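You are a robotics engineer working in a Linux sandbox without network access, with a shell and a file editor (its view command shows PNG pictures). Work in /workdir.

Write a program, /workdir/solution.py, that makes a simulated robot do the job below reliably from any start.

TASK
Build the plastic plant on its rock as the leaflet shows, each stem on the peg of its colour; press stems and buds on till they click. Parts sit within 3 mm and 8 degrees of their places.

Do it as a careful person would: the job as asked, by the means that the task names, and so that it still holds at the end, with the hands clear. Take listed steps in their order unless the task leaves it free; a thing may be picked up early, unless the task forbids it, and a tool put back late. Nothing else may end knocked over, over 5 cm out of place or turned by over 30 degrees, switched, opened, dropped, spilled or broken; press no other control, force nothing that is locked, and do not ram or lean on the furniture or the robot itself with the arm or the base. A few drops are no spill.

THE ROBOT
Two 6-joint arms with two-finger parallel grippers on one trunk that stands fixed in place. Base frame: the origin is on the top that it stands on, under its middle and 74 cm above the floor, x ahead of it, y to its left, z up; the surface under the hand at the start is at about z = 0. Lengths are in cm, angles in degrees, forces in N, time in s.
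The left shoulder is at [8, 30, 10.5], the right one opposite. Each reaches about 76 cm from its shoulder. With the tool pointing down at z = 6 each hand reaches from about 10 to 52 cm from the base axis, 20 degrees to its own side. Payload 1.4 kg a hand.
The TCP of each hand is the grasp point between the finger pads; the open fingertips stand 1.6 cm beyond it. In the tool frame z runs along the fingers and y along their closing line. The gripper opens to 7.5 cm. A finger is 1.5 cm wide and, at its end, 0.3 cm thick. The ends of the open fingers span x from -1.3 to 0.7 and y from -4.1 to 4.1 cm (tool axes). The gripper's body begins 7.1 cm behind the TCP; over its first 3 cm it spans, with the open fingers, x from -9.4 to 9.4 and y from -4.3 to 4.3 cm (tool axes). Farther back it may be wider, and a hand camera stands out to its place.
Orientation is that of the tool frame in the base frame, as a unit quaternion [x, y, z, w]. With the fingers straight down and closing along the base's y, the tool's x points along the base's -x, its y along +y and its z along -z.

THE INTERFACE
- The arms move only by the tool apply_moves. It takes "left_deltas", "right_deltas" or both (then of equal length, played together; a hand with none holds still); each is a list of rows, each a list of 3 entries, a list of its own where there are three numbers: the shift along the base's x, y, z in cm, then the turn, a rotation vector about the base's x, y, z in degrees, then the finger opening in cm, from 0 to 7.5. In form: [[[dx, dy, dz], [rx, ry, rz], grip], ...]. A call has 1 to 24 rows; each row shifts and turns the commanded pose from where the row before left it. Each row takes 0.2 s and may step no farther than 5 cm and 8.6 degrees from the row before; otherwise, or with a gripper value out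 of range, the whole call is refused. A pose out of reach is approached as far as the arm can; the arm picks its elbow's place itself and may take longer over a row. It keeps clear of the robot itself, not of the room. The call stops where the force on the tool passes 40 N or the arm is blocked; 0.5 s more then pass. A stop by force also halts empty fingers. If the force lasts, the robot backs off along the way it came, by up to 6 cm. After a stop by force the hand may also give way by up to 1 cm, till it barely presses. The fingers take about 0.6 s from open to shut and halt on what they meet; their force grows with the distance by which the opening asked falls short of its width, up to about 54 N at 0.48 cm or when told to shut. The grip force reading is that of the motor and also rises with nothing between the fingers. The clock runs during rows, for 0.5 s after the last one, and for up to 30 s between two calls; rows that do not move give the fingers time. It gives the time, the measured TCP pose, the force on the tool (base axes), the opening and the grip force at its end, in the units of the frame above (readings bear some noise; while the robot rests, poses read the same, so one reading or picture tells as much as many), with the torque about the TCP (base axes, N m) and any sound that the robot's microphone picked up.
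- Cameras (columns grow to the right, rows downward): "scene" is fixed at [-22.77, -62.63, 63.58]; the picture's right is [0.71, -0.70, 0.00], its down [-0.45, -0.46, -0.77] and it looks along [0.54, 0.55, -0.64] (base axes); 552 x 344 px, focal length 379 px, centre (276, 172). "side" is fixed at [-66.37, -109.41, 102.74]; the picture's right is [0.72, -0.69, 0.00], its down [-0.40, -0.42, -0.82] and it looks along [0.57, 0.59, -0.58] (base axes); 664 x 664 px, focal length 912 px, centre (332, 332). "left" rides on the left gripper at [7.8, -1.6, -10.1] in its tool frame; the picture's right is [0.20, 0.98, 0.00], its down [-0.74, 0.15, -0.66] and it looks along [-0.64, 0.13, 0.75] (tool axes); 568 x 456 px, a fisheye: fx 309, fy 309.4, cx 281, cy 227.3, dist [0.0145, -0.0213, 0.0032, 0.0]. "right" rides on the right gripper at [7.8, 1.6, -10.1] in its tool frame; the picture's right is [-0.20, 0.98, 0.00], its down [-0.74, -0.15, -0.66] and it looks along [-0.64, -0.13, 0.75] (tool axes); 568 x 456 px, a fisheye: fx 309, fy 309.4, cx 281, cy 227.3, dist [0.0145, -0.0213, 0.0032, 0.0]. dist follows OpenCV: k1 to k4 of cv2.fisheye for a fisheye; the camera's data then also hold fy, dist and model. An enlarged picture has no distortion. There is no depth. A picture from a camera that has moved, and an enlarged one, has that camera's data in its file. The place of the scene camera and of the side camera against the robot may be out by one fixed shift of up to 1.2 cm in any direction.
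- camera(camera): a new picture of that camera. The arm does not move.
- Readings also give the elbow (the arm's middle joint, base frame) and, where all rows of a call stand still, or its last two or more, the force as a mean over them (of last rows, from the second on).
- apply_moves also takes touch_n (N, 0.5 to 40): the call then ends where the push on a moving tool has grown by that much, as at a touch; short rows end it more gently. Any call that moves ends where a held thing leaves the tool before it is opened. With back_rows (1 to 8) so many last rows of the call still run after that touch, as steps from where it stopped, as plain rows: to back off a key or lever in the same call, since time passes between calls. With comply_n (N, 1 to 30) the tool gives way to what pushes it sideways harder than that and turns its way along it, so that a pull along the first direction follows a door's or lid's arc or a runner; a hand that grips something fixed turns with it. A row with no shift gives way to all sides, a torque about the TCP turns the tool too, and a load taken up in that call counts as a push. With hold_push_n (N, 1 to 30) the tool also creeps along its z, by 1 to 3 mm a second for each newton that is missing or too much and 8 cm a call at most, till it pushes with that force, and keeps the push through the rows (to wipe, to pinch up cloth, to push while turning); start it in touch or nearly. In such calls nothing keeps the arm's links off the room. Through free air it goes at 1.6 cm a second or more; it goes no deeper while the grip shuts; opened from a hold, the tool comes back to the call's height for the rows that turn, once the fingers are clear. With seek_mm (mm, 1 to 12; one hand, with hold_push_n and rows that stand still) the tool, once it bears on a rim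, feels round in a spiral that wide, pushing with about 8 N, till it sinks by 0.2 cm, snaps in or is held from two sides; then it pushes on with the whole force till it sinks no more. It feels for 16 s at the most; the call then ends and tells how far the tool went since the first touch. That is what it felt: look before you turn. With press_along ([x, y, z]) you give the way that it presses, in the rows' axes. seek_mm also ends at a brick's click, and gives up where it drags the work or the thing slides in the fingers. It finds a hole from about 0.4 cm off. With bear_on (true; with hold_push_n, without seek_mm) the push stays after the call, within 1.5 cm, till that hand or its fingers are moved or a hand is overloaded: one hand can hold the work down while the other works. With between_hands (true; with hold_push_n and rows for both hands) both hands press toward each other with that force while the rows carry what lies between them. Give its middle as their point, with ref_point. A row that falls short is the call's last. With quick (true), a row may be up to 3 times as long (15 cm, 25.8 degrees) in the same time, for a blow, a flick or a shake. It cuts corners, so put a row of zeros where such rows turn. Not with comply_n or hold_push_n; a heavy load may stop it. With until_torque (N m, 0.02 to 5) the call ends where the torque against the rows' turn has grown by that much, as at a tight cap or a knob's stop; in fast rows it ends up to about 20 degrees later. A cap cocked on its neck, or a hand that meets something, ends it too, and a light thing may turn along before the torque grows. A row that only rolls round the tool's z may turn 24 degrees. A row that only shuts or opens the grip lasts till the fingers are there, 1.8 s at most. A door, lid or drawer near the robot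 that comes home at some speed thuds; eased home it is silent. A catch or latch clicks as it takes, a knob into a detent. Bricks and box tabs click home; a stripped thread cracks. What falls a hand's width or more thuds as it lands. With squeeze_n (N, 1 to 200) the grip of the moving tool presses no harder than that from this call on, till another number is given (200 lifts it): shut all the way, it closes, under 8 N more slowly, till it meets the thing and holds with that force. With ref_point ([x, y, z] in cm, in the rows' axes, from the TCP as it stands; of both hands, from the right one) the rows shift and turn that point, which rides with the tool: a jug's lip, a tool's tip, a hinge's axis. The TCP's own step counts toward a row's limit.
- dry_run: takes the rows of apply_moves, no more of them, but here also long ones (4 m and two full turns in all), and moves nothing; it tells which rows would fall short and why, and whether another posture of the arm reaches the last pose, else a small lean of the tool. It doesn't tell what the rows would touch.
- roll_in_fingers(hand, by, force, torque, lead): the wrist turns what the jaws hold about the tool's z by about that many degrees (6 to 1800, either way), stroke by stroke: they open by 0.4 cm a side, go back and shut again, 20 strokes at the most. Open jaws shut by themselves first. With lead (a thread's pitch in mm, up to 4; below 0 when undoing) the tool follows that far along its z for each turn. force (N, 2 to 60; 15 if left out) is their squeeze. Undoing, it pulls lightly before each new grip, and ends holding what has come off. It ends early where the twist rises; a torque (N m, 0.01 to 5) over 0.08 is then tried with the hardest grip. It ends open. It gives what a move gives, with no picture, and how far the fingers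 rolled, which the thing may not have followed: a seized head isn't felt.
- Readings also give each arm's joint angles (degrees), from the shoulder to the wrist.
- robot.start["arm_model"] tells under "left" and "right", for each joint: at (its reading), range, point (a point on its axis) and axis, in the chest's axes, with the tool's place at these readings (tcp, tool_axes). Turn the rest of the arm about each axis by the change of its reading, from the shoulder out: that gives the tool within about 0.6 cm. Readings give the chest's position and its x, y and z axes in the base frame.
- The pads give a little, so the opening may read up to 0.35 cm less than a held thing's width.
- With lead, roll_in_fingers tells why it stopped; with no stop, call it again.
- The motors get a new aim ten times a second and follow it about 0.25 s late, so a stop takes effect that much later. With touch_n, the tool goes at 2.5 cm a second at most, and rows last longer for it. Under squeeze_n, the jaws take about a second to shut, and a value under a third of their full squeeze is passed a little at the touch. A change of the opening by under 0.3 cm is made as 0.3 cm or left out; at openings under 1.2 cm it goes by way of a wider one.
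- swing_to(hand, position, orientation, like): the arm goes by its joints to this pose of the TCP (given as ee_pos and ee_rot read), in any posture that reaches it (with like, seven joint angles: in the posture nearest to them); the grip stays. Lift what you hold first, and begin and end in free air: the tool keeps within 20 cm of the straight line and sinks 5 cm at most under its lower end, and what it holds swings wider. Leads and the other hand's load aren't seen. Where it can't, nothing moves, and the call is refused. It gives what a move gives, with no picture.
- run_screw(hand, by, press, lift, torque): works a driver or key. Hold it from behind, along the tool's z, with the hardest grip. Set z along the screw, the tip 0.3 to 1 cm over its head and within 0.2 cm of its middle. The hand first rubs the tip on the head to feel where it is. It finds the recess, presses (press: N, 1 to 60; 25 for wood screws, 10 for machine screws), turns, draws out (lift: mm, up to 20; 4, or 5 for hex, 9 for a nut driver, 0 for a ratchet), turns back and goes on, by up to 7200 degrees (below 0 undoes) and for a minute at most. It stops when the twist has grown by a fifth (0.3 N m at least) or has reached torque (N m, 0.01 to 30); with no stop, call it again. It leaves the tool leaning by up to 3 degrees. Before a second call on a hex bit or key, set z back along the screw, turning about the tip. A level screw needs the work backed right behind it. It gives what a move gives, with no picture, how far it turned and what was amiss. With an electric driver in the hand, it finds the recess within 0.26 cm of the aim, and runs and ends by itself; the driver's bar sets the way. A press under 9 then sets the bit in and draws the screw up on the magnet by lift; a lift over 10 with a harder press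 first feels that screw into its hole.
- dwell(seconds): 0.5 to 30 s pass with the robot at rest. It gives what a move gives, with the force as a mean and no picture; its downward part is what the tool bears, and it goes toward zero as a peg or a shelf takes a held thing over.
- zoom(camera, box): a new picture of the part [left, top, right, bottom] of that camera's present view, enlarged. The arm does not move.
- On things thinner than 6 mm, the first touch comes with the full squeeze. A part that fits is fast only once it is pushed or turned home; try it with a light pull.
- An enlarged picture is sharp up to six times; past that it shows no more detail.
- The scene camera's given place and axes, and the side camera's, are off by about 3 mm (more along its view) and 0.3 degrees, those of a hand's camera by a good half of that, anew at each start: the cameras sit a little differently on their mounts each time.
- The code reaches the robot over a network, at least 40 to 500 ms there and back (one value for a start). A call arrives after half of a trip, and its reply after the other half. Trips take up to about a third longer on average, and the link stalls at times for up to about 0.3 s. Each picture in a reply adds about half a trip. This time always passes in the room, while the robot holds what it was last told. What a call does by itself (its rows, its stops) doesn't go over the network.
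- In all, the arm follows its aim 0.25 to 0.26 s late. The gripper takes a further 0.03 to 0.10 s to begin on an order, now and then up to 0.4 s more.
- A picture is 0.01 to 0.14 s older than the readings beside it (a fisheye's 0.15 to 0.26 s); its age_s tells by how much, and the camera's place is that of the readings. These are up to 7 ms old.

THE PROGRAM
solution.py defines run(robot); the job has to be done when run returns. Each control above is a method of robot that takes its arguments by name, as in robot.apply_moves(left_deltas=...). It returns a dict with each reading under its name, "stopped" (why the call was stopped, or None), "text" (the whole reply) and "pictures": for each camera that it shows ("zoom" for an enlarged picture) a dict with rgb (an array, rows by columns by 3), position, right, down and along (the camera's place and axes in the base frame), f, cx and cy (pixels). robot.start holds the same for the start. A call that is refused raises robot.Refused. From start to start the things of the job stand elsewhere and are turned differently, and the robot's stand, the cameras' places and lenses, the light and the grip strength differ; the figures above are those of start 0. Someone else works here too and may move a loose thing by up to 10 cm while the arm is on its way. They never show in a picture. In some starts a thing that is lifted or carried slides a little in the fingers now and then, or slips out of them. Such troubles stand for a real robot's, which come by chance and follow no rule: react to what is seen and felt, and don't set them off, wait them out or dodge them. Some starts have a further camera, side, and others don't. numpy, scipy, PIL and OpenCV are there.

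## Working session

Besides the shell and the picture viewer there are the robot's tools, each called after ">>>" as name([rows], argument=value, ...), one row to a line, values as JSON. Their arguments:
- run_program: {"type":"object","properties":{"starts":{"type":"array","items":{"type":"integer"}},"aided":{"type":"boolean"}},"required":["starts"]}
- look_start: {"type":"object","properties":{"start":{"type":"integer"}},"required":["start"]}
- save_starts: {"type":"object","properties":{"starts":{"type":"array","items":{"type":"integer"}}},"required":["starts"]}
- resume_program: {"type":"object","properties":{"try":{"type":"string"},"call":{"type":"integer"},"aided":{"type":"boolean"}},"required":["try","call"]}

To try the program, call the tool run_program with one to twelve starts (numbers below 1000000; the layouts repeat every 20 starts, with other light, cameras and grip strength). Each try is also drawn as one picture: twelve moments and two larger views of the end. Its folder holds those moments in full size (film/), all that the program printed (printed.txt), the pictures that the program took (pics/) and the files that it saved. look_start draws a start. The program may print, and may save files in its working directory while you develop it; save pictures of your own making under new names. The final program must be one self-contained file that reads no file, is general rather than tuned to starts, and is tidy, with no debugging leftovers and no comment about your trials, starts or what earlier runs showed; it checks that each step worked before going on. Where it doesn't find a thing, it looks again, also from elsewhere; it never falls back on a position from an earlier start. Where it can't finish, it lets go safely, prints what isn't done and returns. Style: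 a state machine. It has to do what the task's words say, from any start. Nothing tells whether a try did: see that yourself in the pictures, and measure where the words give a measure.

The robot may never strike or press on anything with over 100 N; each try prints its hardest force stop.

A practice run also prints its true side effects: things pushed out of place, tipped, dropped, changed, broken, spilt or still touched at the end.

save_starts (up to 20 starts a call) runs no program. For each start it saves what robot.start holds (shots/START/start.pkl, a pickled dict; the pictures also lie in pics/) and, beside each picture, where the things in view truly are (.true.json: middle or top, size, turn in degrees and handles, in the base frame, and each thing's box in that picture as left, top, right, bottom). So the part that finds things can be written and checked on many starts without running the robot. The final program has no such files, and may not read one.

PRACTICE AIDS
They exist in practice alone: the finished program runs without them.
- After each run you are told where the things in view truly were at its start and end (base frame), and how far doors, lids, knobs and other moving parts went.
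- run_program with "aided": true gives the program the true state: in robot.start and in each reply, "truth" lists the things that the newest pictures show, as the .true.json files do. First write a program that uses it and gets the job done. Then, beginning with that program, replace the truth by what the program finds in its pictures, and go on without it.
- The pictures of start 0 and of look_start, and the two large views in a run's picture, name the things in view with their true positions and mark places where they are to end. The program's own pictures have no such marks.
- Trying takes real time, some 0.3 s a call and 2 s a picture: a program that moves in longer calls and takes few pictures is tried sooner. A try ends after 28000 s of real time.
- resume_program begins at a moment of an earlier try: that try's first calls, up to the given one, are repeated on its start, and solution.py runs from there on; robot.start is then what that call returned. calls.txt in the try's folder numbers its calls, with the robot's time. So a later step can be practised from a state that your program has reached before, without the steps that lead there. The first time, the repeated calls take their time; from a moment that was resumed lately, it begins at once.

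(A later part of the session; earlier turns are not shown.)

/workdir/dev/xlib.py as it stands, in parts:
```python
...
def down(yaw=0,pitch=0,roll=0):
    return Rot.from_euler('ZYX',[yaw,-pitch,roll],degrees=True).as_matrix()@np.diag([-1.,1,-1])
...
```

View /workdir/tmp/m.png

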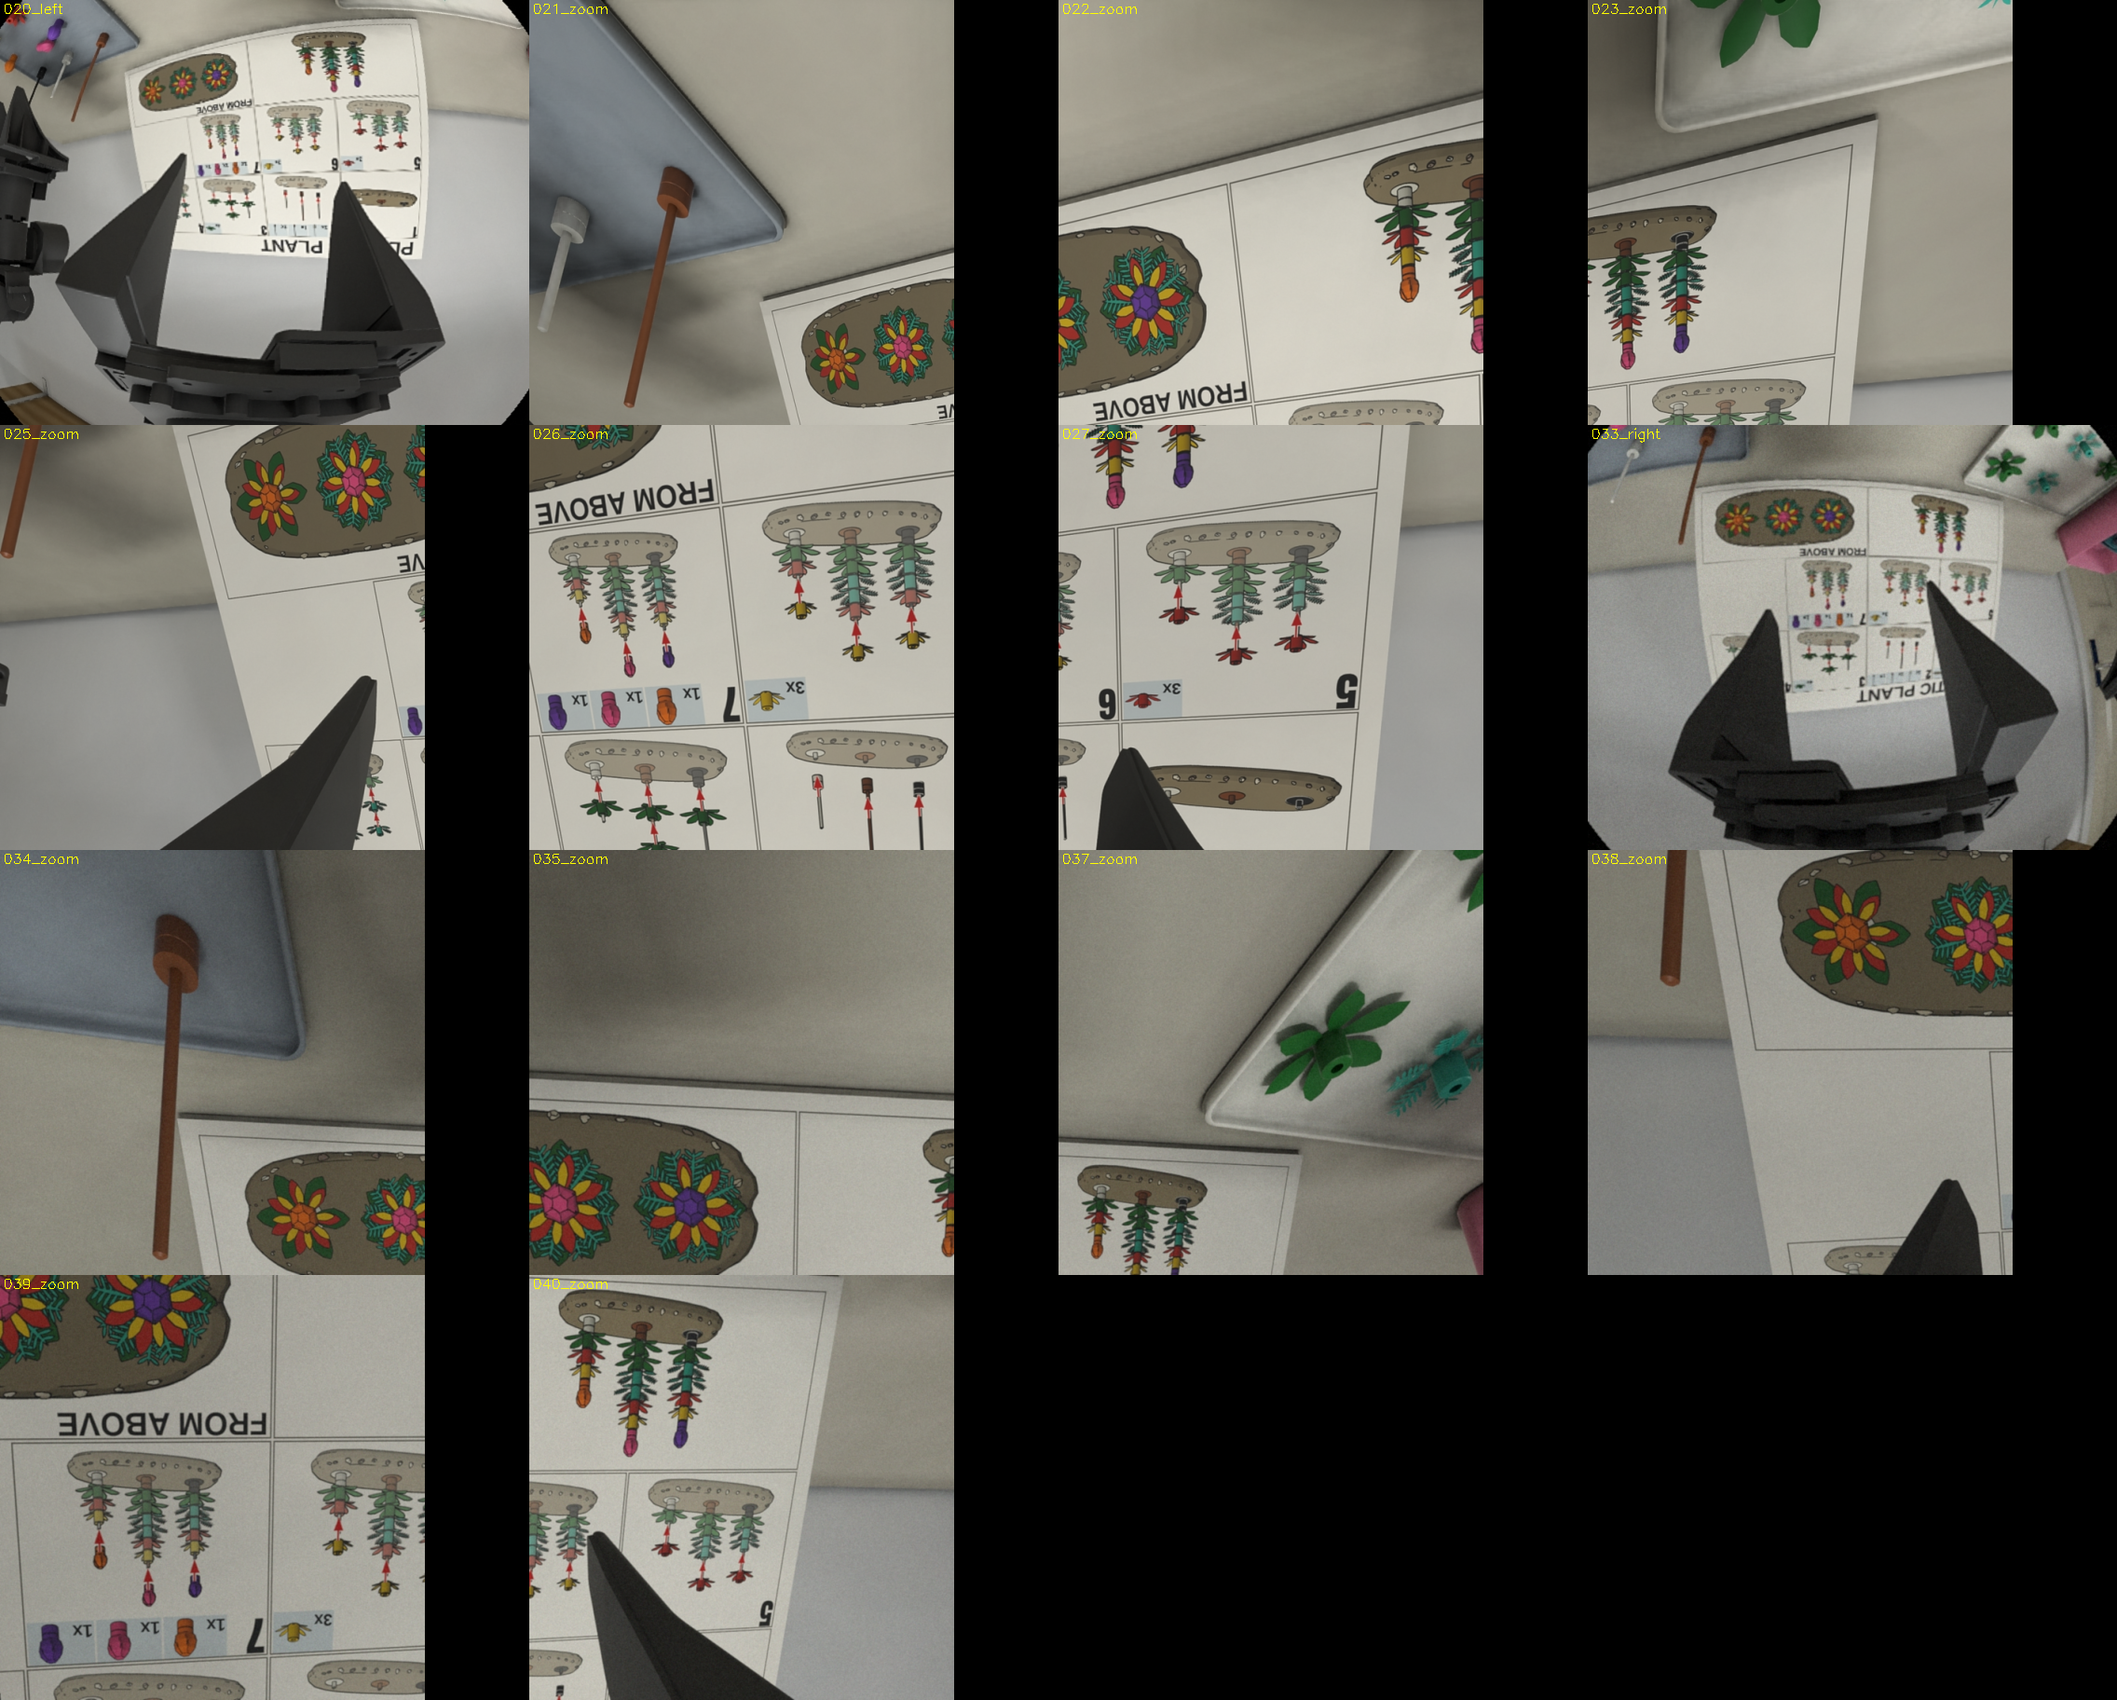

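```bash
cd /workdir; cat >> dev/xlib.py <<'EOF'
class Kin:
    def __init__(s, m, chest):
        s.idx=[i for i in range(7) if np.linalg.norm(m['axis'][i])>0.5]
        s.q0=np.array(m['at'])[s.idx]; s.rng=np.array(m['range'])[s.idx]
        s.p=np.array(m['point'])[s.idx]+chest; a=np.array(m['axis'])[s.idx]; s.a=a/np.linalg.norm(a,axis=1)[:,None]
        s.tcp=np.array(m['tcp'])+chest; s.R=Rot.from_matrix(np.array(m['tool_axes']).T).as_matrix()
    def fk(s,q,full=False):
        R=np.eye(3); t=np.zeros(3); P=[];A=[]
        for i in range(6):
            P.append(R@s.p[i]+t); A.append(R@s.a[i])
            Ri=Rot.from_rotvec(s.a[i]*np.radians(q[i]-s.q0[i])).as_matrix()
            t=t+R@(s.p[i]-Ri@s.p[i]); R=R@Ri
        x=R@s.tcp+t; Rt=R@s.R
        if full: return x,Rt,np.array(P),np.array(A)
        return x,Rt
    def ik(s,x,R,q=None,it=60):
        q=s.q0.copy() if q is None else np.array(q,float)
        for k in range(it):
            xx,RR,P,A=s.fk(q,True)
            e=np.r_[x-xx,20*Rot.from_matrix(R@RR.T).as_rotvec()]
            if np.linalg.norm(e)<1e-4: break
            J=np.vstack([np.cross(A,xx-P).T,20*A.T])
            dq=np.degrees(np.linalg.solve(J.T@J+1*np.eye(6),J.T@e))
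            q=q+dq*min(1,20/np.abs(dq).max())
        return q,np.linalg.norm(e)
class A:
    def __init__(s,robot,h,log):
        s.r=robot; s.h=h; s.s=robot.start; s.grip=7.5; s.log=log
        s.k=Kin(robot.start['arm_model'][h],np.array([0,0,10.5]))
        s.qc=s.k.q0.copy(); s.x,s.R=s.k.fk(s.qc)
    def q(s): return np.array(s.s[s.h+'_joint angles'])[s.k.idx]
    def pose(s): return np.array(s.s[s.h+'_ee_pos']),Rot.from_quat(s.s[s.h+'_ee_rot']).as_matrix()
    def send(s,poses,grip=None,tag='',**kw):
        if grip is not None: s.grip=grip
        rows=[]
        for x,R in poses:
            rows.append([(x-s.x).tolist(),Rot.from_matrix(R@s.R.T).as_rotvec(degrees=True).tolist(),s.grip]); s.x,s.R=x,R
        for i in range(0,len(rows),24):
            r=s.r.apply_moves(**{s.h+'_deltas':rows[i:i+24]},**kw); s.s=r
            extra=[l for l in r['text'].split('\n') if not (l.startswith(('left_','right_','chest','t:')) or 'joints allow' in l)]
            if r['stopped'] or extra: print('   >>',r['stopped'],extra)
        s.qc=s.k.ik(s.x,s.R,s.q())[0]
        s.log.append(dict(h=s.h,tag=tag,qc=s.qc.copy(),xc=s.x.copy(),Rc=s.R.copy(),r={k:v for k,v in r.items() if k!='pictures'}))
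        return r
    def goq(s,q,n=None,hold=0,**kw):
        q=np.array(q,float); x,R=s.k.fk(q)
        n=n or int(max(1,np.ceil(np.linalg.norm(x-s.x)/3),np.ceil(np.abs(q-s.qc).sum()/7)))
        P=[s.k.fk(s.qc+(q-s.qc)*(i+1)/n) for i in range(n)]
        return s.send(P+P[-1:]*hold,**kw)
    def go(s,x,R=None,n=None,hold=0,**kw):
        x=np.array(x,float); R=s.R if R is None else R; rv=Rot.from_matrix(R@s.R.T).as_rotvec()
        n=n or int(max(1,np.ceil(np.linalg.norm(x-s.x)/2.5),np.ceil(np.degrees(np.linalg.norm(rv))/6)))
        P=[(s.x+(x-s.x)*(i+1)/n,Rot.from_rotvec(rv*(i+1)/n).as_matrix()@s.R) for i in range(n)]
        return s.send(P+P[-1:]*hold,**kw)
    def show(s,t=''):
        h=s.h; x,R=s.pose(); print(t,h,'t',s.s['t'],x,'cmd',s.x,'dq',s.qc-s.q(),'F',s.s[h+'_force'],'q',s.q(),'w',s.s[h+'_gripper_width'],s.s[h+'_grip_force'])
    def cam(s,c=None,tag=''):
        c=c or s.h; r=s.r.camera(camera=c); p=r['pictures'][c]; s.log.append(dict(h=s.h,tag=tag,cam=c,pic=p,truth=r.get('truth'),r={k:v for k,v in s.s.items() if k!='pictures'})); return p
    def zoom(s,u,hw,c=None,tag=''):
        c=c or s.h
        r=s.r.zoom(camera=c,box=[int(u[0]-hw),int(u[1]-hw),int(u[0]+hw),int(u[1]+hw)]); p=r['pictures']['zoom']
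        s.log.append(dict(h=s.h,tag=tag,cam='zoom',pic=p,truth=r.get('truth'),r={k:v for k,v in s.s.items() if k!='pictures'})); return p
EOF
cat > dev/e2.py <<'EOF'
def run(robot):
    log=[]
    for h in ['left','right']:
        a=A(robot,h,log)
        a.go([36,a.x[1],20],down(0,30))
        q0=a.qc.copy()
        for j in range(6):
            st=0.15 if j<3 else 0.3
            for k in list(range(1,13))+list(range(11,-13,-1))+list(range(-11,1)):
                q=q0.copy(); q[j]+=k*st
                a.goq(q,n=1,tag=f'sweep{j}')
        for i in range(4):
            r=robot.dwell(seconds=2); a.s=r; a.show('dwell')
    pickle.dump(log,open('log.pkl','wb'))
EOF
cat dev/xlib.py dev/e2.py > solution.py
```

```text
(no output)
```

>>> run_program(starts=[2])

```text
start 2: the program ran to its end; ended at 619 s after 586 calls; force stops 0; side effects: none; picture: runs/006_start2/film.png
truly, at the start (base frame, cm): cast rock base middle [33.0, 2.0, 1.4], turned -90.0 degrees; broad green leaf ring middle [45.0, 18.8, 1.3], turned 90.0 degrees; feathery teal leaf ring middle [45.0, 26.7, 1.3], turned 113.0 degrees; feathery teal leaf ring middle [36.0, 26.7, 1.3], turned 136.0 degrees; red leaf ring middle [33.7, -22.7, 1.3], turned 159.0 degrees; small yellow leaf ring middle [33.8, -30.7, 1.3], turned -178.0 degrees; broad green leaf ring middle [36.0, 34.6, 1.3], turned 101.0 degrees; broad green leaf ring middle [36.0, 18.8, 1.3], turned 124.0 degrees; feathery teal leaf ring middle [27.0, 34.6, 1.3], turned 147.0 degrees; feathery teal leaf ring middle [27.0, 26.7, 1.3], turned 170.0 degrees; red leaf ring middle [15.5, -33.1, 0.9], turned -100.0 degrees; small yellow leaf ring middle [33.8, -14.7, 1.3], turned -144.0 degrees; broad green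 leaf ring middle [27.0, 18.8, 1.3], turned 112.0 degrees; red leaf ring middle [26.6, -14.6, 1.3], turned 135.0 degrees; small yellow leaf ring middle [26.7, -22.7, 1.3], turned 158.0 degrees; black plant stem middle [46.0, -30.7, 6.3], turned -90.0 degrees
truly, at the end (base frame, cm): cast rock base middle [33.0, 2.0, 1.4], turned -90.0 degrees; broad green leaf ring middle [45.0, 18.8, 1.3], turned 90.0 degrees; feathery teal leaf ring middle [45.0, 26.7, 1.3], turned 113.0 degrees; feathery teal leaf ring middle [36.0, 26.7, 1.3], turned 136.0 degrees; red leaf ring middle [33.7, -22.7, 1.3], turned 159.0 degrees; small yellow leaf ring middle [33.8, -30.7, 1.3], turned -178.0 degrees; broad green leaf ring middle [36.0, 34.6, 1.3], turned 101.0 degrees; broad green leaf ring middle [36.0, 18.8, 1.3], turned 124.0 degrees; feathery teal leaf ring middle [27.0, 34.6, 1.3], turned 147.0 degrees; feathery teal leaf ring middle [27.0, 26.7, 1.3], turned 170.0 degrees; red leaf ring middle [15.5, -33.1, 0.9], turned -100.0 degrees; small yellow leaf ring middle [33.8, -14.7, 1.3], turned -144.0 degrees; broad green leaf ring middle [27.0, 18.8, 1.3], turned 112.0 degrees; red leaf ring middle [26.6, -14.6, 1.3], turned 135.0 degrees; small yellow leaf ring middle [26.7, -22.7, 1.3], turned 158.0 degrees; black plant stem middle [46.0, -30.7, 6.3], turned -90.0 degrees
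dwell left t 301.2 [36.21 29.3  20.1 ] cmd [36.   29.26 20.  ] dq [ 0.16  0.05 -0.04  0.51  0.33  1.13] F [-0.5, 0.6, -1.0] q [  1.5 -10.   98.8  60.7  90.5   0.3] w 7.49 0.0
dwell left t 304.0 [36.21 29.3  20.11] cmd [36.   29.26 20.  ] dq [ 0.16  0.05 -0.04  0.51  0.33  1.13] F [-0.2, -0.1, 0.6] q [  1.5 -10.   98.8  60.7  90.5   0.3] w 7.49 0.0
dwell left t 306.8 [36.21 29.3  20.11] cmd [36.   29.26 20.  ] dq [ 0.16  0.05 -0.04  0.51  0.33  1.13] F [0.1, 0.1, -0.2] q [  1.5 -10.   98.8  60.7  90.5   0.3] w 7.49 0.1
dwell left t 309.6 [36.21 29.3  20.12] cmd [36.   29.26 20.  ] dq [ 0.16  0.05 -0.04  0.51  0.33  1.13] F [0.0, 0.1, 0.4] q [  1.5 -10.   98.8  60.7  90.5   0.3] w 7.49 0.1
dwell right t 610.4 [ 36.13 -29.41  20.11] cmd [ 36.   -29.39  20.  ] dq [ 0.18  0.05 -0.04  0.4   0.59  1.1 ] F [-0.1, -0.2, -1.3] q [  1.2 -10.   98.8  60.8  90.1   0.1] w 7.49 0.1
dwell right t 613.3 [ 36.14 -29.4   20.12] cmd [ 36.   -29.39  20.  ] dq [0.18 0.05 0.06 0.4  0.59 0.9 ] F [-1.0, 0.2, -0.8] q [  1.2 -10.   98.7  60.8  90.1   0.3] w 7.49 0.0
dwell right t 616.1 [ 36.14 -29.41  20.12] cmd [ 36.   -29.39  20.  ] dq [0.18 0.05 0.06 0.4  0.59 0.9 ] F [-0.9, 0.3, -1.3] q [  1.2 -10.   98.7  60.8  90.1   0.3] w 7.49 0.0
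dwell right t 618.9 [ 36.14 -29.41  20.12] cmd [ 36.   -29.39  20.  ] dq [0.18 0.05 0.06 0.4  0.59 0.9 ] F [-0.4, 0.4, -0.8] q [  1.2 -10.   98.7  60.8  90.1   0.3] w 7.49 0.1
```

```bash
cd /workdir; ls runs/006*
```

```text
calls.txt
film
film.png
log.pkl
pics
printed.txt
solution.py
```

```bash
cd /workdir; cat > dev/plot.py <<'EOF'
import numpy as np, cv2
COL=[(200,0,0),(0,0,220),(0,150,0),(0,150,200),(180,0,180),(90,90,90),(200,200,0),(0,0,0)]
def panel(series,title='',W=420,H=320,line=True,xl=None,yl=None):
    im=np.full((H,W,3),255,np.uint8)
    xs=np.concatenate([np.asarray(s[0],float) for s in series]); ys=np.concatenate([np.asarray(s[1],float) for s in series])
    x0,x1=xl or (np.nanmin(xs),np.nanmax(xs)); y0,y1=yl or (np.nanmin(ys),np.nanmax(ys))
    if x1==x0:x1+=1
    if y1==y0:y1+=1
    f=lambda x,y:(int(50+(x-x0)/(x1-x0)*(W-60)),int(H-25-(y-y0)/(y1-y0)*(H-45)))
    for t in np.linspace(0,1,5):
        x=x0+t*(x1-x0); y=y0+t*(y1-y0)
        cv2.line(im,f(x,y0),f(x,y1),(225,)*3); cv2.line(im,f(x0,y),f(x1,y),(225,)*3)
        cv2.putText(im,f'{x:.3g}',(f(x,y0)[0]-14,H-8),0,.35,(0,0,0)); cv2.putText(im,f'{y:.3g}',(2,f(x0,y)[1]+4),0,.35,(0,0,0))
    for i,s in enumerate(series):
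        P=[f(a,b) for a,b in zip(s[0],s[1]) if np.isfinite(a) and np.isfinite(b)]
        for k,p in enumerate(P):
            cv2.circle(im,p,2,COL[i%8],-1)
            if line and k: cv2.line(im,P[k-1],p,COL[i%8],1,cv2.LINE_AA)
    cv2.putText(im,title,(55,13),0,.45,(0,0,0)); return im
def grid(ims,cols,fn='/workdir/tmp/p.png'):
    ims=list(ims)
    while len(ims)%cols: ims.append(ims[0]*0+255)
    cv2.imwrite(fn,np.vstack([np.hstack(ims[i:i+cols]) for i in range(0,len(ims),cols)]))
EOF
cat > dev/a2.py <<'EOF'
import sys; sys.path.insert(0,'/workdir/dev')
from xlib import *; from plot import *
L=pickle.load(open('/workdir/runs/006_start2/log.pkl','rb')); d=pickle.load(open('/workdir/shots/2/start.pkl','rb'))
ims=[];ims2=[]
for j in range(6):
    S=[];T=[]
    for h in ['left','right']:
        k=Kin(d['arm_model'][h],np.array([0,0,10.5]))
        E=[e for e in L if e['h']==h and e['tag']==f'sweep{j}']
        qc=np.array([e['qc'][j] for e in E]); q=[];tau=[]
        for e in E:
            r=e['r']; qq=k.ik(np.array(r[h+'_ee_pos']),Rot.from_quat(r[h+'_ee_rot']).as_matrix(),e['qc'])[0]; q.append(qq[j])
            x,R,P,Ax=k.fk(qq,True); tau.append(np.cross(Ax[j],x-P[j])@r[h+'_force']/100+Ax[j]@r[h+'_moment'])
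        q=np.array(q); S.append((qc-qc[-1],q-qc[-1])); T.append((qc-q,tau))
    ims.append(panel(S,f'j{j} q vs cmd')); ims2.append(panel(T,f'j{j} tau vs cmd-q',line=False))
grid(ims[:3]+ims2[:3]+ims[3:]+ims2[3:],3)
EOF
python3 dev/a2.py
```

```text
(no output)
```

View /workdir/tmp/p.png

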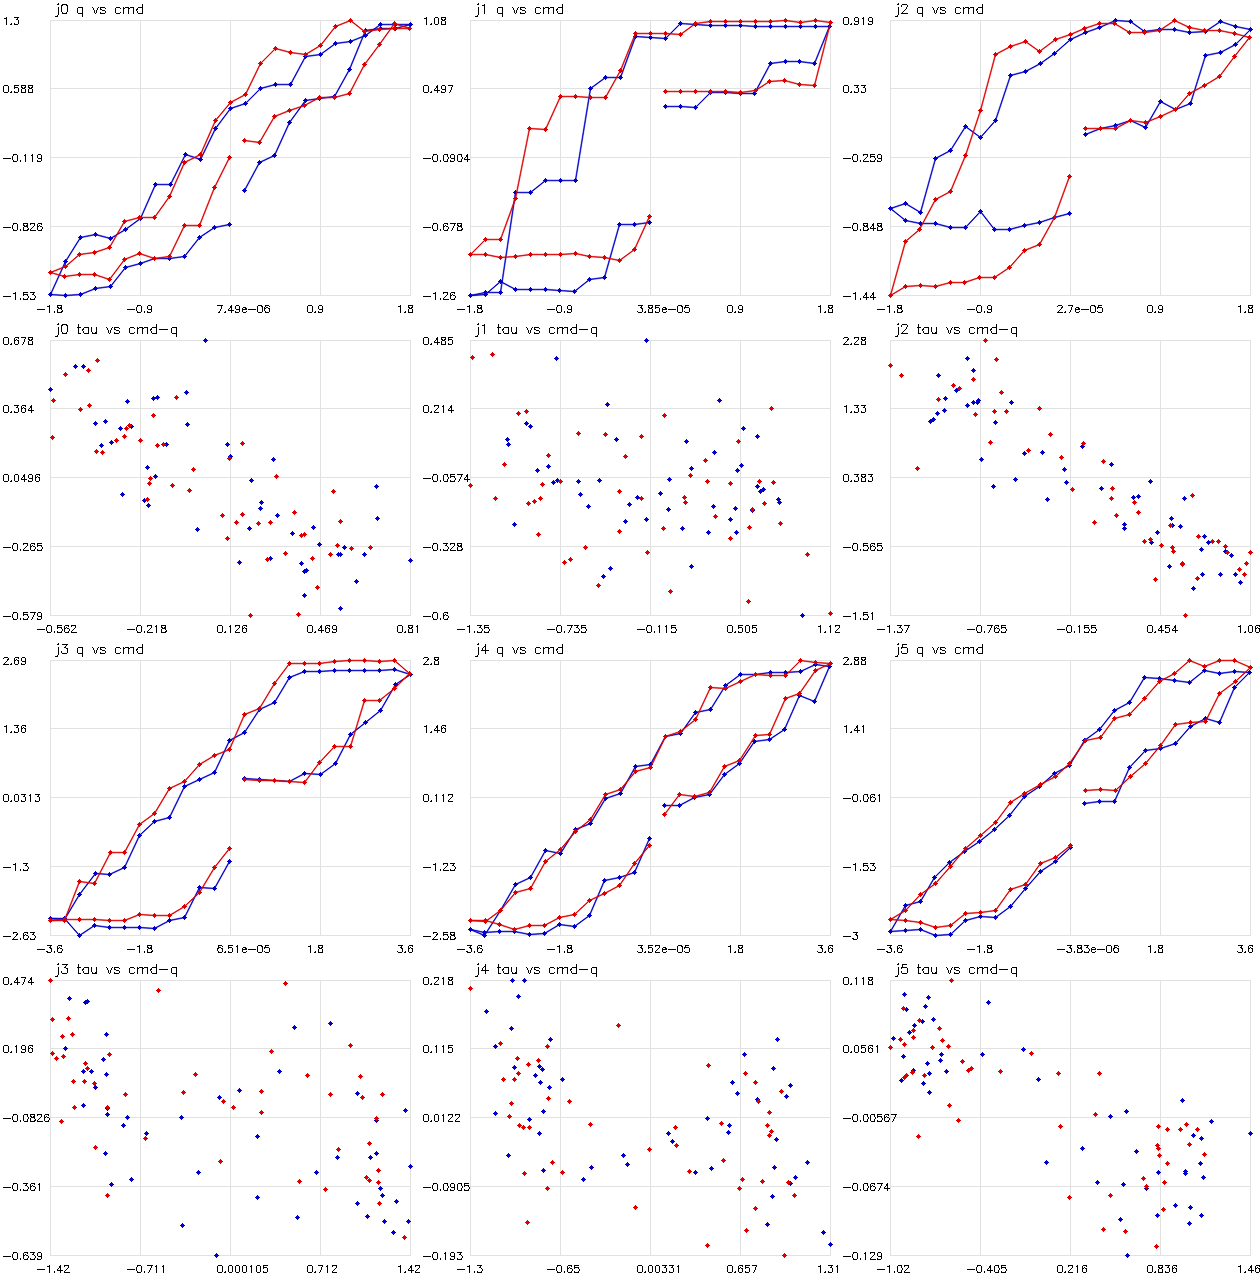

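```bash
cd /workdir; cat > dev/a3.py <<'EOF'
import sys; sys.path.insert(0,'/workdir/dev')
from xlib import *; from plot import *
L=pickle.load(open('/workdir/runs/006_start2/log.pkl','rb')); d=pickle.load(open('/workdir/shots/2/start.pkl','rb'))
h='left';k=Kin(d['arm_model'][h],np.array([0,0,10.5]))
for j in [3,4,0]:
    E=[e for e in L if e['h']==h and e['tag']==f'sweep{j}']
    for e in E[4:38]:
        r=e['r']; qq=k.ik(np.array(r[h+'_ee_pos']),Rot.from_quat(r[h+'_ee_rot']).as_matrix(),e['qc'])[0]
        print(j,'%.2f'%e['qc'][j],np.array(r[h+'_joint angles'])[k.idx],qq,r[h+'_ee_pos'],r[h+'_elbow'],r['t'])
EOF
python3 dev/a3.py
```

```text
3 62.71 [  1.6 -10.1  98.3  61.7  90.6   1.2] [  1.57 -10.13  98.31  61.7   90.64   1.27] [35.9, 29.27, 20.27] [3.4, 30.11, 36.49] 155.6
3 63.01 [  1.6 -10.1  98.3  61.7  90.7   1.3] [  1.6  -10.2   98.39  61.69  90.62   1.18] [35.87, 29.26, 20.26] [3.4, 30.11, 36.49] 156.6
3 63.31 [  1.6 -10.1  98.3  61.9  90.6   1.2] [  1.55 -10.12  98.32  61.9   90.6    1.15] [35.82, 29.28, 20.23] [3.4, 30.11, 36.49] 157.7
3 63.61 [  1.6 -10.1  98.3  62.5  90.7   1.2] [  1.75 -10.15  98.39  62.45  90.79   1.3 ] [35.57, 29.23, 20.13] [3.4, 30.11, 36.49] 158.8
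3 63.91 [  1.6 -10.1  98.3  62.7  90.6   1.2] [  1.61 -10.18  98.43  62.69  90.6    1.2 ] [35.46, 29.26, 20.09] [3.4, 30.11, 36.49] 159.8
3 64.21 [  1.6 -10.1  98.4  62.9  90.6   1.2] [  1.58 -10.07  98.31  62.92  90.59   1.18] [35.42, 29.27, 20.07] [3.4, 30.11, 36.49] 160.8
3 64.51 [  1.7 -10.1  98.4  63.3  90.7   1.2] [  1.7  -10.08  98.29  63.42  90.61   1.18] [35.22, 29.22, 20.02] [3.4, 30.11, 36.49] 161.8
3 64.81 [  1.7 -10.1  98.4  63.6  90.6   1.3] [  1.73 -10.13  98.4   63.62  90.61   1.21] [35.1, 29.21, 19.96] [3.4, 30.11, 36.49] 162.8
3 64.51 [  1.7 -10.1  98.4  63.7  90.6   1.3] [  1.76 -10.12  98.4   63.72  90.76   1.32] [35.06, 29.23, 19.94] [3.4, 30.11, 36.49] 163.9
3 64.21 [  1.5 -10.1  98.4  63.7  90.6   1.2] [  1.52 -10.16  98.45  63.69  90.57   1.25] [35.05, 29.3, 19.93] [3.4, 30.11, 36.49] 164.9
3 63.91 [  1.6 -10.1  98.4  63.7  90.6   1.2] [  1.69 -10.13  98.43  63.69  90.73   1.26] [35.06, 29.26, 19.93] [3.4, 30.11, 36.49] 165.9
3 63.61 [  1.6 -10.1  98.4  63.7  90.6   1.2] [  1.69 -10.13  98.43  63.69  90.73   1.26] [35.06, 29.26, 19.93] [3.4, 30.11, 36.49] 166.9
3 63.31 [  1.5 -10.1  98.4  63.7  90.6   1.2] [  1.6  -10.13  98.43  63.69  90.69   1.18] [35.06, 29.3, 19.93] [3.4, 30.11, 36.49] 168.0
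3 63.01 [  1.6 -10.1  98.4  63.7  90.6   1.2] [  1.67 -10.14  98.46  63.67  90.72   1.24] [35.06, 29.27, 19.92] [3.4, 30.11, 36.49] 169.0
3 62.71 [  1.7 -10.1  98.4  63.7  90.7   1.2] [  1.66 -10.07  98.38  63.68  90.58   1.15] [35.09, 29.24, 19.93] [3.4, 30.11, 36.49] 170.0
3 62.41 [  1.6 -10.1  98.4  63.6  90.6   1.3] [  1.67 -10.08  98.4   63.56  90.72   1.24] [35.13, 29.27, 19.94] [3.4, 30.11, 36.49] 171.1
3 62.11 [  1.6 -10.1  98.4  63.1  90.7   1.2] [  1.63 -10.07  98.4   63.08  90.6    1.23] [35.33, 29.25, 20.0] [3.4, 30.11, 36.49] 172.1
3 61.81 [  1.7 -10.1  98.4  62.9  90.7   1.2] [  1.65 -10.07  98.43  62.93  90.59   1.14] [35.38, 29.24, 20.0] [3.4, 30.11, 36.49] 173.2
3 61.51 [  1.7 -10.1  98.5  62.4  90.7   1.3] [  1.67 -10.04  98.37  62.49  90.64   1.26] [35.58, 29.23, 20.08] [3.4, 30.11, 36.49] 174.2
3 61.21 [  1.7 -10.1  98.4  62.3  90.7   1.3] [  1.64 -10.06  98.41  62.33  90.63   1.23] [35.63, 29.24, 20.09] [3.4, 30.11, 36.49] 175.3
3 60.91 [  1.7 -10.1  98.5  61.8  90.7   1.3] [  1.79 -10.12  98.51  61.72  90.82   1.32] [35.84, 29.21, 20.15] [3.4, 30.11, 36.49] 176.3
3 60.61 [  1.7 -10.1  98.5  61.6  90.7   1.3] [  1.68 -10.11  98.52  61.59  90.64   1.15] [35.89, 29.22, 20.16] [3.4, 30.11, 36.49] 177.3
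3 60.31 [  1.5 -10.1  98.5  61.5  90.6   1.2] [  1.52 -10.07  98.49  61.45  90.62   1.23] [35.96, 29.29, 20.17] [3.4, 30.11, 36.49] 178.3
3 60.01 [  1.6 -10.1  98.5  60.9  90.7   1.2] [  1.6  -10.1   98.52  60.85  90.78   1.26] [36.19, 29.29, 20.26] [3.4, 30.11, 36.49] 179.3
3 59.71 [  1.6 -10.1  98.5  60.7  90.7   1.2] [  1.57 -10.1   98.49  60.77  90.74   1.12] [36.23, 29.3, 20.29] [3.4, 30.11, 36.49] 180.3
3 59.41 [  1.4 -10.1  98.5  60.4  90.6   1.2] [  1.47 -10.02  98.42  60.51  90.61   1.17] [36.37, 29.31, 20.33] [3.4, 30.11, 36.49] 181.3
3 59.11 [  1.5 -10.1  98.5  59.9  90.6   1.2] [  1.47 -10.07  98.51  59.89  90.65   1.28] [36.58, 29.31, 20.4] [3.4, 30.11, 36.49] 182.4
3 58.81 [  1.5 -10.1  98.5  59.8  90.6   1.2] [  1.47 -10.11  98.58  59.75  90.66   1.27] [36.61, 29.31, 20.4] [3.4, 30.11, 36.49] 183.4
3 58.51 [  1.5 -10.   98.5  59.7  90.6   1.2] [  1.51 -10.01  98.45  59.77  90.65   1.2 ] [36.65, 29.29, 20.42] [3.4, 30.11, 36.49] 184.4
3 58.21 [  1.6 -10.1  98.5  59.3  90.7   1.2] [ 1.6  -9.99 98.47 59.37 90.7   1.27] [36.81, 29.25, 20.46] [3.4, 30.11, 36.49] 185.4
3 57.91 [  1.6 -10.1  98.5  59.   90.7   1.2] [  1.59 -10.12  98.61  58.88  90.68   1.15] [36.94, 29.25, 20.52] [3.4, 30.11, 36.49] 186.4
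3 57.61 [  1.7 -10.   98.5  58.8  90.7   1.2] [  1.68 -10.    98.47  58.91  90.72   1.22] [36.99, 29.21, 20.54] [3.4, 30.11, 36.49] 187.5
3 57.91 [  1.7 -10.1  98.5  58.8  90.7   1.2] [  1.68 -10.    98.47  58.91  90.72   1.22] [36.99, 29.21, 20.54] [3.4, 30.11, 36.49] 188.5
3 58.21 [  1.6 -10.1  98.6  58.6  90.7   1.2] [  1.64 -10.1   98.65  58.58  90.71   1.18] [37.05, 29.23, 20.54] [3.4, 30.11, 36.49] 189.7
4 92.33 [  1.6 -10.   98.7  60.2  91.3   1.2] [  1.58 -10.08  98.74  60.15  91.39   1.3 ] [36.41, 29.47, 20.23] [3.4, 30.11, 36.49] 205.0
4 92.63 [  1.6 -10.   98.7  60.3  91.6   1.2] [  1.62 -10.08  98.74  60.15  91.6    1.16] [36.41, 29.52, 20.23] [3.4, 30.11, 36.49] 206.1
4 92.93 [  1.6 -10.   98.7  60.3  91.9   1.2] [ 1.74 -9.99 98.61 60.32 92.03  1.28] [36.4, 29.57, 20.24] [3.4, 30.11, 36.49] 207.1
4 93.23 [  1.6 -10.   98.7  60.3  92.1   1.2] [ 1.57 -9.98 98.62 60.29 92.08  1.22] [36.41, 29.68, 20.23] [3.4, 30.11, 36.49] 208.1
4 93.53 [  1.5 -10.   98.7  60.3  92.4   1.2] [  1.43 -10.04  98.68  60.3   92.26   1.15] [36.38, 29.81, 20.23] [3.4, 30.11, 36.49] 209.1
4 93.83 [  1.6 -10.   98.7  60.4  92.9   1.2] [  1.66 -10.04  98.7   60.41  92.93   1.2 ] [36.33, 29.88, 20.21] [3.4, 30.11, 36.49] 210.2
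4 94.13 [  1.4 -10.   98.7  60.4  93.    1.2] [ 1.33 -9.95 98.56 60.48 92.81  1.13] [36.36, 30.03, 20.23] [3.4, 30.11, 36.49] 211.2
4 94.43 [  1.6 -10.   98.7  60.4  93.5   1.2] [  1.58 -10.    98.6   60.48  93.5    1.2 ] [36.34, 30.09, 20.24] [3.4, 30.11, 36.49] 212.2
4 94.13 [  1.7 -10.   98.7  60.4  93.5   1.2] [  1.67 -10.    98.6   60.48  93.55   1.27] [36.34, 30.05, 20.24] [3.4, 30.11, 36.49] 213.2
4 93.83 [  1.7 -10.   98.7  60.4  93.5   1.3] [  1.61 -10.    98.6   60.48  93.41   1.26] [36.34, 30.04, 20.24] [3.4, 30.11, 36.49] 214.3
4 93.53 [  1.6 -10.   98.7  60.4  93.4   1.2] [  1.57 -10.    98.6   60.48  93.38   1.22] [36.34, 30.06, 20.24] [3.4, 30.11, 36.49] 215.3
4 93.23 [  1.6 -10.   98.7  60.4  93.4   1.2] [  1.57 -10.01  98.63  60.45  93.38   1.22] [36.34, 30.06, 20.23] [3.4, 30.11, 36.49] 216.3
4 92.93 [  1.5 -10.   98.7  60.4  93.3   1.2] [  1.5  -10.01  98.63  60.45  93.35   1.16] [36.34, 30.09, 20.23] [3.4, 30.11, 36.49] 217.3
4 92.63 [  1.5 -10.   98.7  60.4  93.3   1.2] [  1.5  -10.01  98.63  60.45  93.35   1.16] [36.34, 30.09, 20.23] [3.4, 30.11, 36.49] 218.3
4 92.33 [  1.7 -10.   98.7  60.4  93.3   1.2] [  1.62 -10.    98.6   60.47  93.13   1.1 ] [36.34, 29.97, 20.24] [3.4, 30.11, 36.49] 219.4
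4 92.03 [  1.5 -10.   98.7  60.4  92.7   1.2] [  1.51 -10.08  98.7   60.44  92.66   1.24] [36.31, 29.88, 20.22] [3.4, 30.11, 36.49] 220.4
4 91.73 [  1.7 -10.   98.7  60.4  92.7   1.2] [  1.66 -10.07  98.71  60.42  92.6    1.29] [36.32, 29.78, 20.21] [3.4, 30.11, 36.49] 221.4
4 91.43 [  1.7 -10.   98.7  60.4  92.3   1.2] [ 1.6  -9.97 98.6  60.56 92.2   1.22] [36.31, 29.7, 20.2] [3.4, 30.11, 36.49] 222.5
4 91.13 [  1.7 -10.   98.7  60.4  92.1   1.3] [ 1.68 -9.92 98.56 60.56 92.13  1.32] [36.33, 29.63, 20.2] [3.4, 30.11, 36.49] 223.5
4 90.83 [  1.6 -10.   98.7  60.5  91.6   1.2] [  1.55 -10.02  98.66  60.54  91.59   1.22] [36.29, 29.55, 20.19] [3.4, 30.11, 36.49] 224.5
4 90.53 [  1.7 -10.   98.7  60.5  91.5   1.2] [ 1.74 -9.98 98.65 60.51 91.55  1.31] [36.31, 29.43, 20.18] [3.4, 30.11, 36.49] 225.5
4 90.23 [  1.6 -10.   98.7  60.5  91.    1.2] [ 1.57 -9.98 98.63 60.52 91.02  1.28] [36.31, 29.37, 20.19] [3.4, 30.11, 36.49] 226.5
4 89.93 [  1.6 -10.   98.7  60.5  90.9   1.2] [  1.65 -10.    98.65  60.52  90.92   1.27] [36.3, 29.3, 20.19] [3.4, 30.11, 36.49] 227.5
4 89.63 [  1.5 -10.   98.7  60.5  90.4   1.2] [ 1.54 -9.99 98.66 60.48 90.42  1.3 ] [36.31, 29.21, 20.18] [3.4, 30.11, 36.49] 228.5
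4 89.33 [  1.7 -10.   98.7  60.5  90.3   1.3] [  1.71 -10.    98.65  60.51  90.31   1.14] [36.3, 29.1, 20.19] [3.4, 30.11, 36.49] 229.6
4 89.03 [  1.7 -10.   98.7  60.5  89.9   1.2] [ 1.69 -9.89 98.55 60.59 89.85  1.25] [36.31, 28.97, 20.18] [3.4, 30.11, 36.49] 230.6
4 88.73 [  1.7 -10.   98.7  60.5  89.8   1.3] [ 1.8  -9.89 98.54 60.59 89.91  1.34] [36.31, 28.92, 20.18] [3.4, 30.11, 36.49] 231.6
4 88.43 [  1.7 -10.   98.7  60.5  89.3   1.2] [  1.67 -10.04  98.64  60.52  89.37   1.24] [36.28, 28.84, 20.21] [3.4, 30.11, 36.49] 232.6
4 88.13 [  1.7 -10.   98.6  60.5  89.3   1.2] [ 1.64 -9.94 98.52 60.65 89.24  1.25] [36.28, 28.82, 20.21] [3.4, 30.11, 36.49] 233.6
4 87.83 [  1.6 -10.   98.6  60.5  88.8   1.2] [  1.56 -10.01  98.68  60.45  88.73   1.18] [36.3, 28.72, 20.19] [3.4, 30.11, 36.49] 234.6
4 87.53 [  1.6 -10.   98.6  60.5  88.4   1.3] [ 1.54 -9.9  98.51 60.6  88.25  1.18] [36.3, 28.59, 20.21] [3.4, 30.11, 36.49] 235.6
4 87.23 [  1.7 -10.   98.6  60.5  88.3   1.3] [  1.79 -10.02  98.61  60.52  88.35   1.28] [36.28, 28.48, 20.23] [3.4, 30.11, 36.49] 236.7
4 87.53 [  1.5 -10.   98.6  60.5  88.2   1.3] [  1.63 -10.02  98.65  60.47  88.3    1.26] [36.29, 28.55, 20.21] [3.4, 30.11, 36.49] 237.7
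4 87.83 [  1.6 -10.   98.7  60.5  88.2   1.3] [  1.65 -10.02  98.65  60.47  88.31   1.28] [36.29, 28.54, 20.21] [3.4, 30.11, 36.49] 238.7
0 2.41 [ 2.1 -9.4 98.1 62.1 90.4  1.2] [ 2.13 -9.49 98.08 62.08 90.39  1.19] [35.91, 28.91, 20.03] [3.72, 30.1, 36.5] 7.0
0 2.56 [ 2.2 -9.4 98.1 62.1 90.4  1.1] [ 2.15 -9.36 97.96 62.22 90.37  1.1 ] [35.91, 28.9, 20.02] [3.72, 30.1, 36.5] 8.1
0 2.71 [ 2.2 -9.4 98.1 62.1 90.4  1.1] [ 2.18 -9.37 97.99 62.2  90.38  1.12] [35.91, 28.89, 20.01] [3.72, 30.1, 36.5] 9.1
0 2.86 [ 2.4 -9.4 98.1 62.1 90.4  1.1] [ 2.45 -9.4  98.04 62.18 90.45  1.14] [35.89, 28.77, 20.0] [3.72, 30.1, 36.5] 10.1
0 3.01 [ 2.9 -9.4 98.1 62.1 90.6  1.1] [ 2.85 -9.51 98.15 62.04 90.57  1.15] [35.89, 28.59, 20.01] [3.72, 30.1, 36.5] 11.1
0 3.16 [ 2.8 -9.4 98.1 62.1 90.5  1.1] [ 2.87 -9.51 98.17 62.02 90.55  1.06] [35.89, 28.58, 20.0] [3.72, 30.1, 36.5] 12.1
0 3.31 [ 2.8 -9.4 98.1 62.1 90.5  1.1] [ 2.87 -9.38 98.02 62.18 90.55  1.06] [35.89, 28.58, 20.0] [3.72, 30.1, 36.5] 13.1
0 3.46 [ 2.9 -9.4 98.1 62.1 90.5  1.1] [ 2.92 -9.39 98.05 62.16 90.57  1.1 ] [35.89, 28.56, 19.99] [3.72, 30.1, 36.5] 14.2
0 3.31 [ 2.9 -9.4 98.1 62.1 90.5  1.1] [ 2.92 -9.41 98.07 62.16 90.57  1.1 ] [35.88, 28.56, 19.99] [3.72, 30.1, 36.5] 15.2
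0 3.16 [ 2.9 -9.4 98.1 62.1 90.5  1.1] [ 2.92 -9.41 98.07 62.16 90.57  1.1 ] [35.88, 28.56, 19.99] [3.72, 30.1, 36.5] 16.2
0 3.01 [ 2.8 -9.4 98.1 62.1 90.5  1.1] [ 2.81 -9.42 98.1  62.14 90.54  1.12] [35.88, 28.61, 19.98] [3.72, 30.1, 36.5] 17.2
0 2.86 [ 2.7 -9.5 98.1 62.1 90.5  1.1] [ 2.74 -9.39 98.12 62.09 90.54  1.17] [35.9, 28.64, 19.96] [3.72, 30.1, 36.5] 18.2
0 2.71 [ 2.7 -9.5 98.2 62.1 90.5  1.1] [ 2.71 -9.39 98.13 62.09 90.53  1.15] [35.9, 28.65, 19.96] [3.72, 30.1, 36.5] 19.2
0 2.56 [ 2.6 -9.5 98.2 62.1 90.5  1.1] [ 2.6  -9.43 98.14 62.12 90.5   1.16] [35.88, 28.7, 19.97] [3.72, 30.1, 36.5] 20.2
0 2.41 [ 2.5 -9.5 98.2 62.1 90.5  1.1] [ 2.58 -9.43 98.14 62.12 90.49  1.14] [35.88, 28.71, 19.97] [3.72, 30.1, 36.5] 21.3
0 2.26 [ 2.3 -9.5 98.2 62.1 90.5  1.1] [ 2.3  -9.48 98.22 62.08 90.52  1.09] [35.87, 28.87, 19.95] [3.72, 30.1, 36.5] 22.4
0 2.11 [ 2.3 -9.5 98.2 62.1 90.5  1.1] [ 2.3  -9.48 98.22 62.08 90.52  1.09] [35.87, 28.87, 19.95] [3.72, 30.1, 36.5] 23.4
0 1.96 [ 2.3 -9.5 98.2 62.1 90.5  1.2] [ 2.26 -9.51 98.27 62.06 90.5   1.05] [35.86, 28.89, 19.94] [3.62, 30.09, 36.5] 24.4
0 1.81 [ 2.1 -9.5 98.3 62.  90.5  1.2] [ 2.1  -9.44 98.16 62.1  90.48  1.14] [35.89, 28.96, 19.96] [3.62, 30.09, 36.5] 25.5
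0 1.66 [ 2.1 -9.5 98.3 62.  90.5  1.2] [ 2.05 -9.45 98.19 62.07 90.46  1.1 ] [35.89, 28.98, 19.95] [3.62, 30.09, 36.5] 26.5
0 1.51 [ 1.8 -9.5 98.3 62.  90.5  1.1] [ 1.84 -9.5  98.23 62.08 90.52  1.1 ] [35.87, 29.11, 19.95] [3.62, 30.09, 36.5] 27.6
0 1.36 [ 1.6 -9.5 98.3 62.  90.5  1.1] [ 1.53 -9.45 98.22 62.05 90.43  1.05] [35.9, 29.25, 19.94] [3.62, 30.09, 36.5] 28.8
0 1.21 [ 1.6 -9.5 98.5 61.8 90.6  1.1] [ 1.58 -9.49 98.39 61.78 90.57  1.07] [35.95, 29.26, 19.9] [3.62, 30.09, 36.5] 29.8
0 1.06 [ 1.3 -9.5 98.5 61.8 90.6  1.2] [ 1.27 -9.55 98.46 61.77 90.53  1.24] [35.93, 29.4, 19.89] [3.62, 30.09, 36.5] 30.8
0 0.91 [ 1.3 -9.5 98.5 61.8 90.6  1.2] [ 1.27 -9.55 98.46 61.77 90.53  1.24] [35.93, 29.4, 19.89] [3.61, 30.0, 36.49] 31.8
0 0.76 [ 0.9 -9.5 98.5 61.8 90.5  1.1] [ 0.92 -9.53 98.53 61.71 90.53  1.13] [35.94, 29.59, 19.85] [3.61, 30.0, 36.49] 32.9
0 0.61 [ 0.8 -9.5 98.5 61.8 90.5  1.1] [ 0.81 -9.55 98.55 61.71 90.5   1.14] [35.93, 29.64, 19.85] [3.61, 30.0, 36.49] 33.9
0 0.46 [ 0.7 -9.6 98.5 61.8 90.5  1.1] [ 0.72 -9.57 98.53 61.72 90.49  1.17] [35.93, 29.68, 19.87] [3.61, 30.0, 36.49] 34.9
0 0.31 [ 0.7 -9.6 98.5 61.8 90.6  1.2] [ 0.75 -9.57 98.53 61.73 90.64  1.28] [35.93, 29.7, 19.87] [3.61, 30.0, 36.49] 36.0
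0 0.16 [ 0.7 -9.6 98.5 61.8 90.6  1.2] [ 0.73 -9.59 98.57 61.71 90.63  1.26] [35.92, 29.71, 19.86] [3.61, 30.0, 36.49] 37.0
0 0.01 [ 0.5 -9.6 98.5 61.8 90.6  1.2] [ 0.48 -9.61 98.56 61.73 90.54  1.16] [35.91, 29.82, 19.87] [3.61, 30.0, 36.49] 38.1
0 -0.14 [ 0.2 -9.6 98.5 61.8 90.6  1.2] [ 0.13 -9.58 98.58 61.68 90.57  1.16] [35.93, 30.01, 19.85] [3.61, 30.0, 36.49] 39.1
0 0.01 [ 0.2 -9.6 98.5 61.7 90.6  1.2] [ 0.13 -9.56 98.57 61.68 90.57  1.16] [35.94, 30.01, 19.85] [3.61, 30.0, 36.49] 40.2
0 0.16 [ 0.2 -9.6 98.6 61.7 90.6  1.2] [ 0.13 -9.59 98.61 61.66 90.57  1.16] [35.93, 30.01, 19.84] [3.61, 30.0, 36.49] 41.2
```

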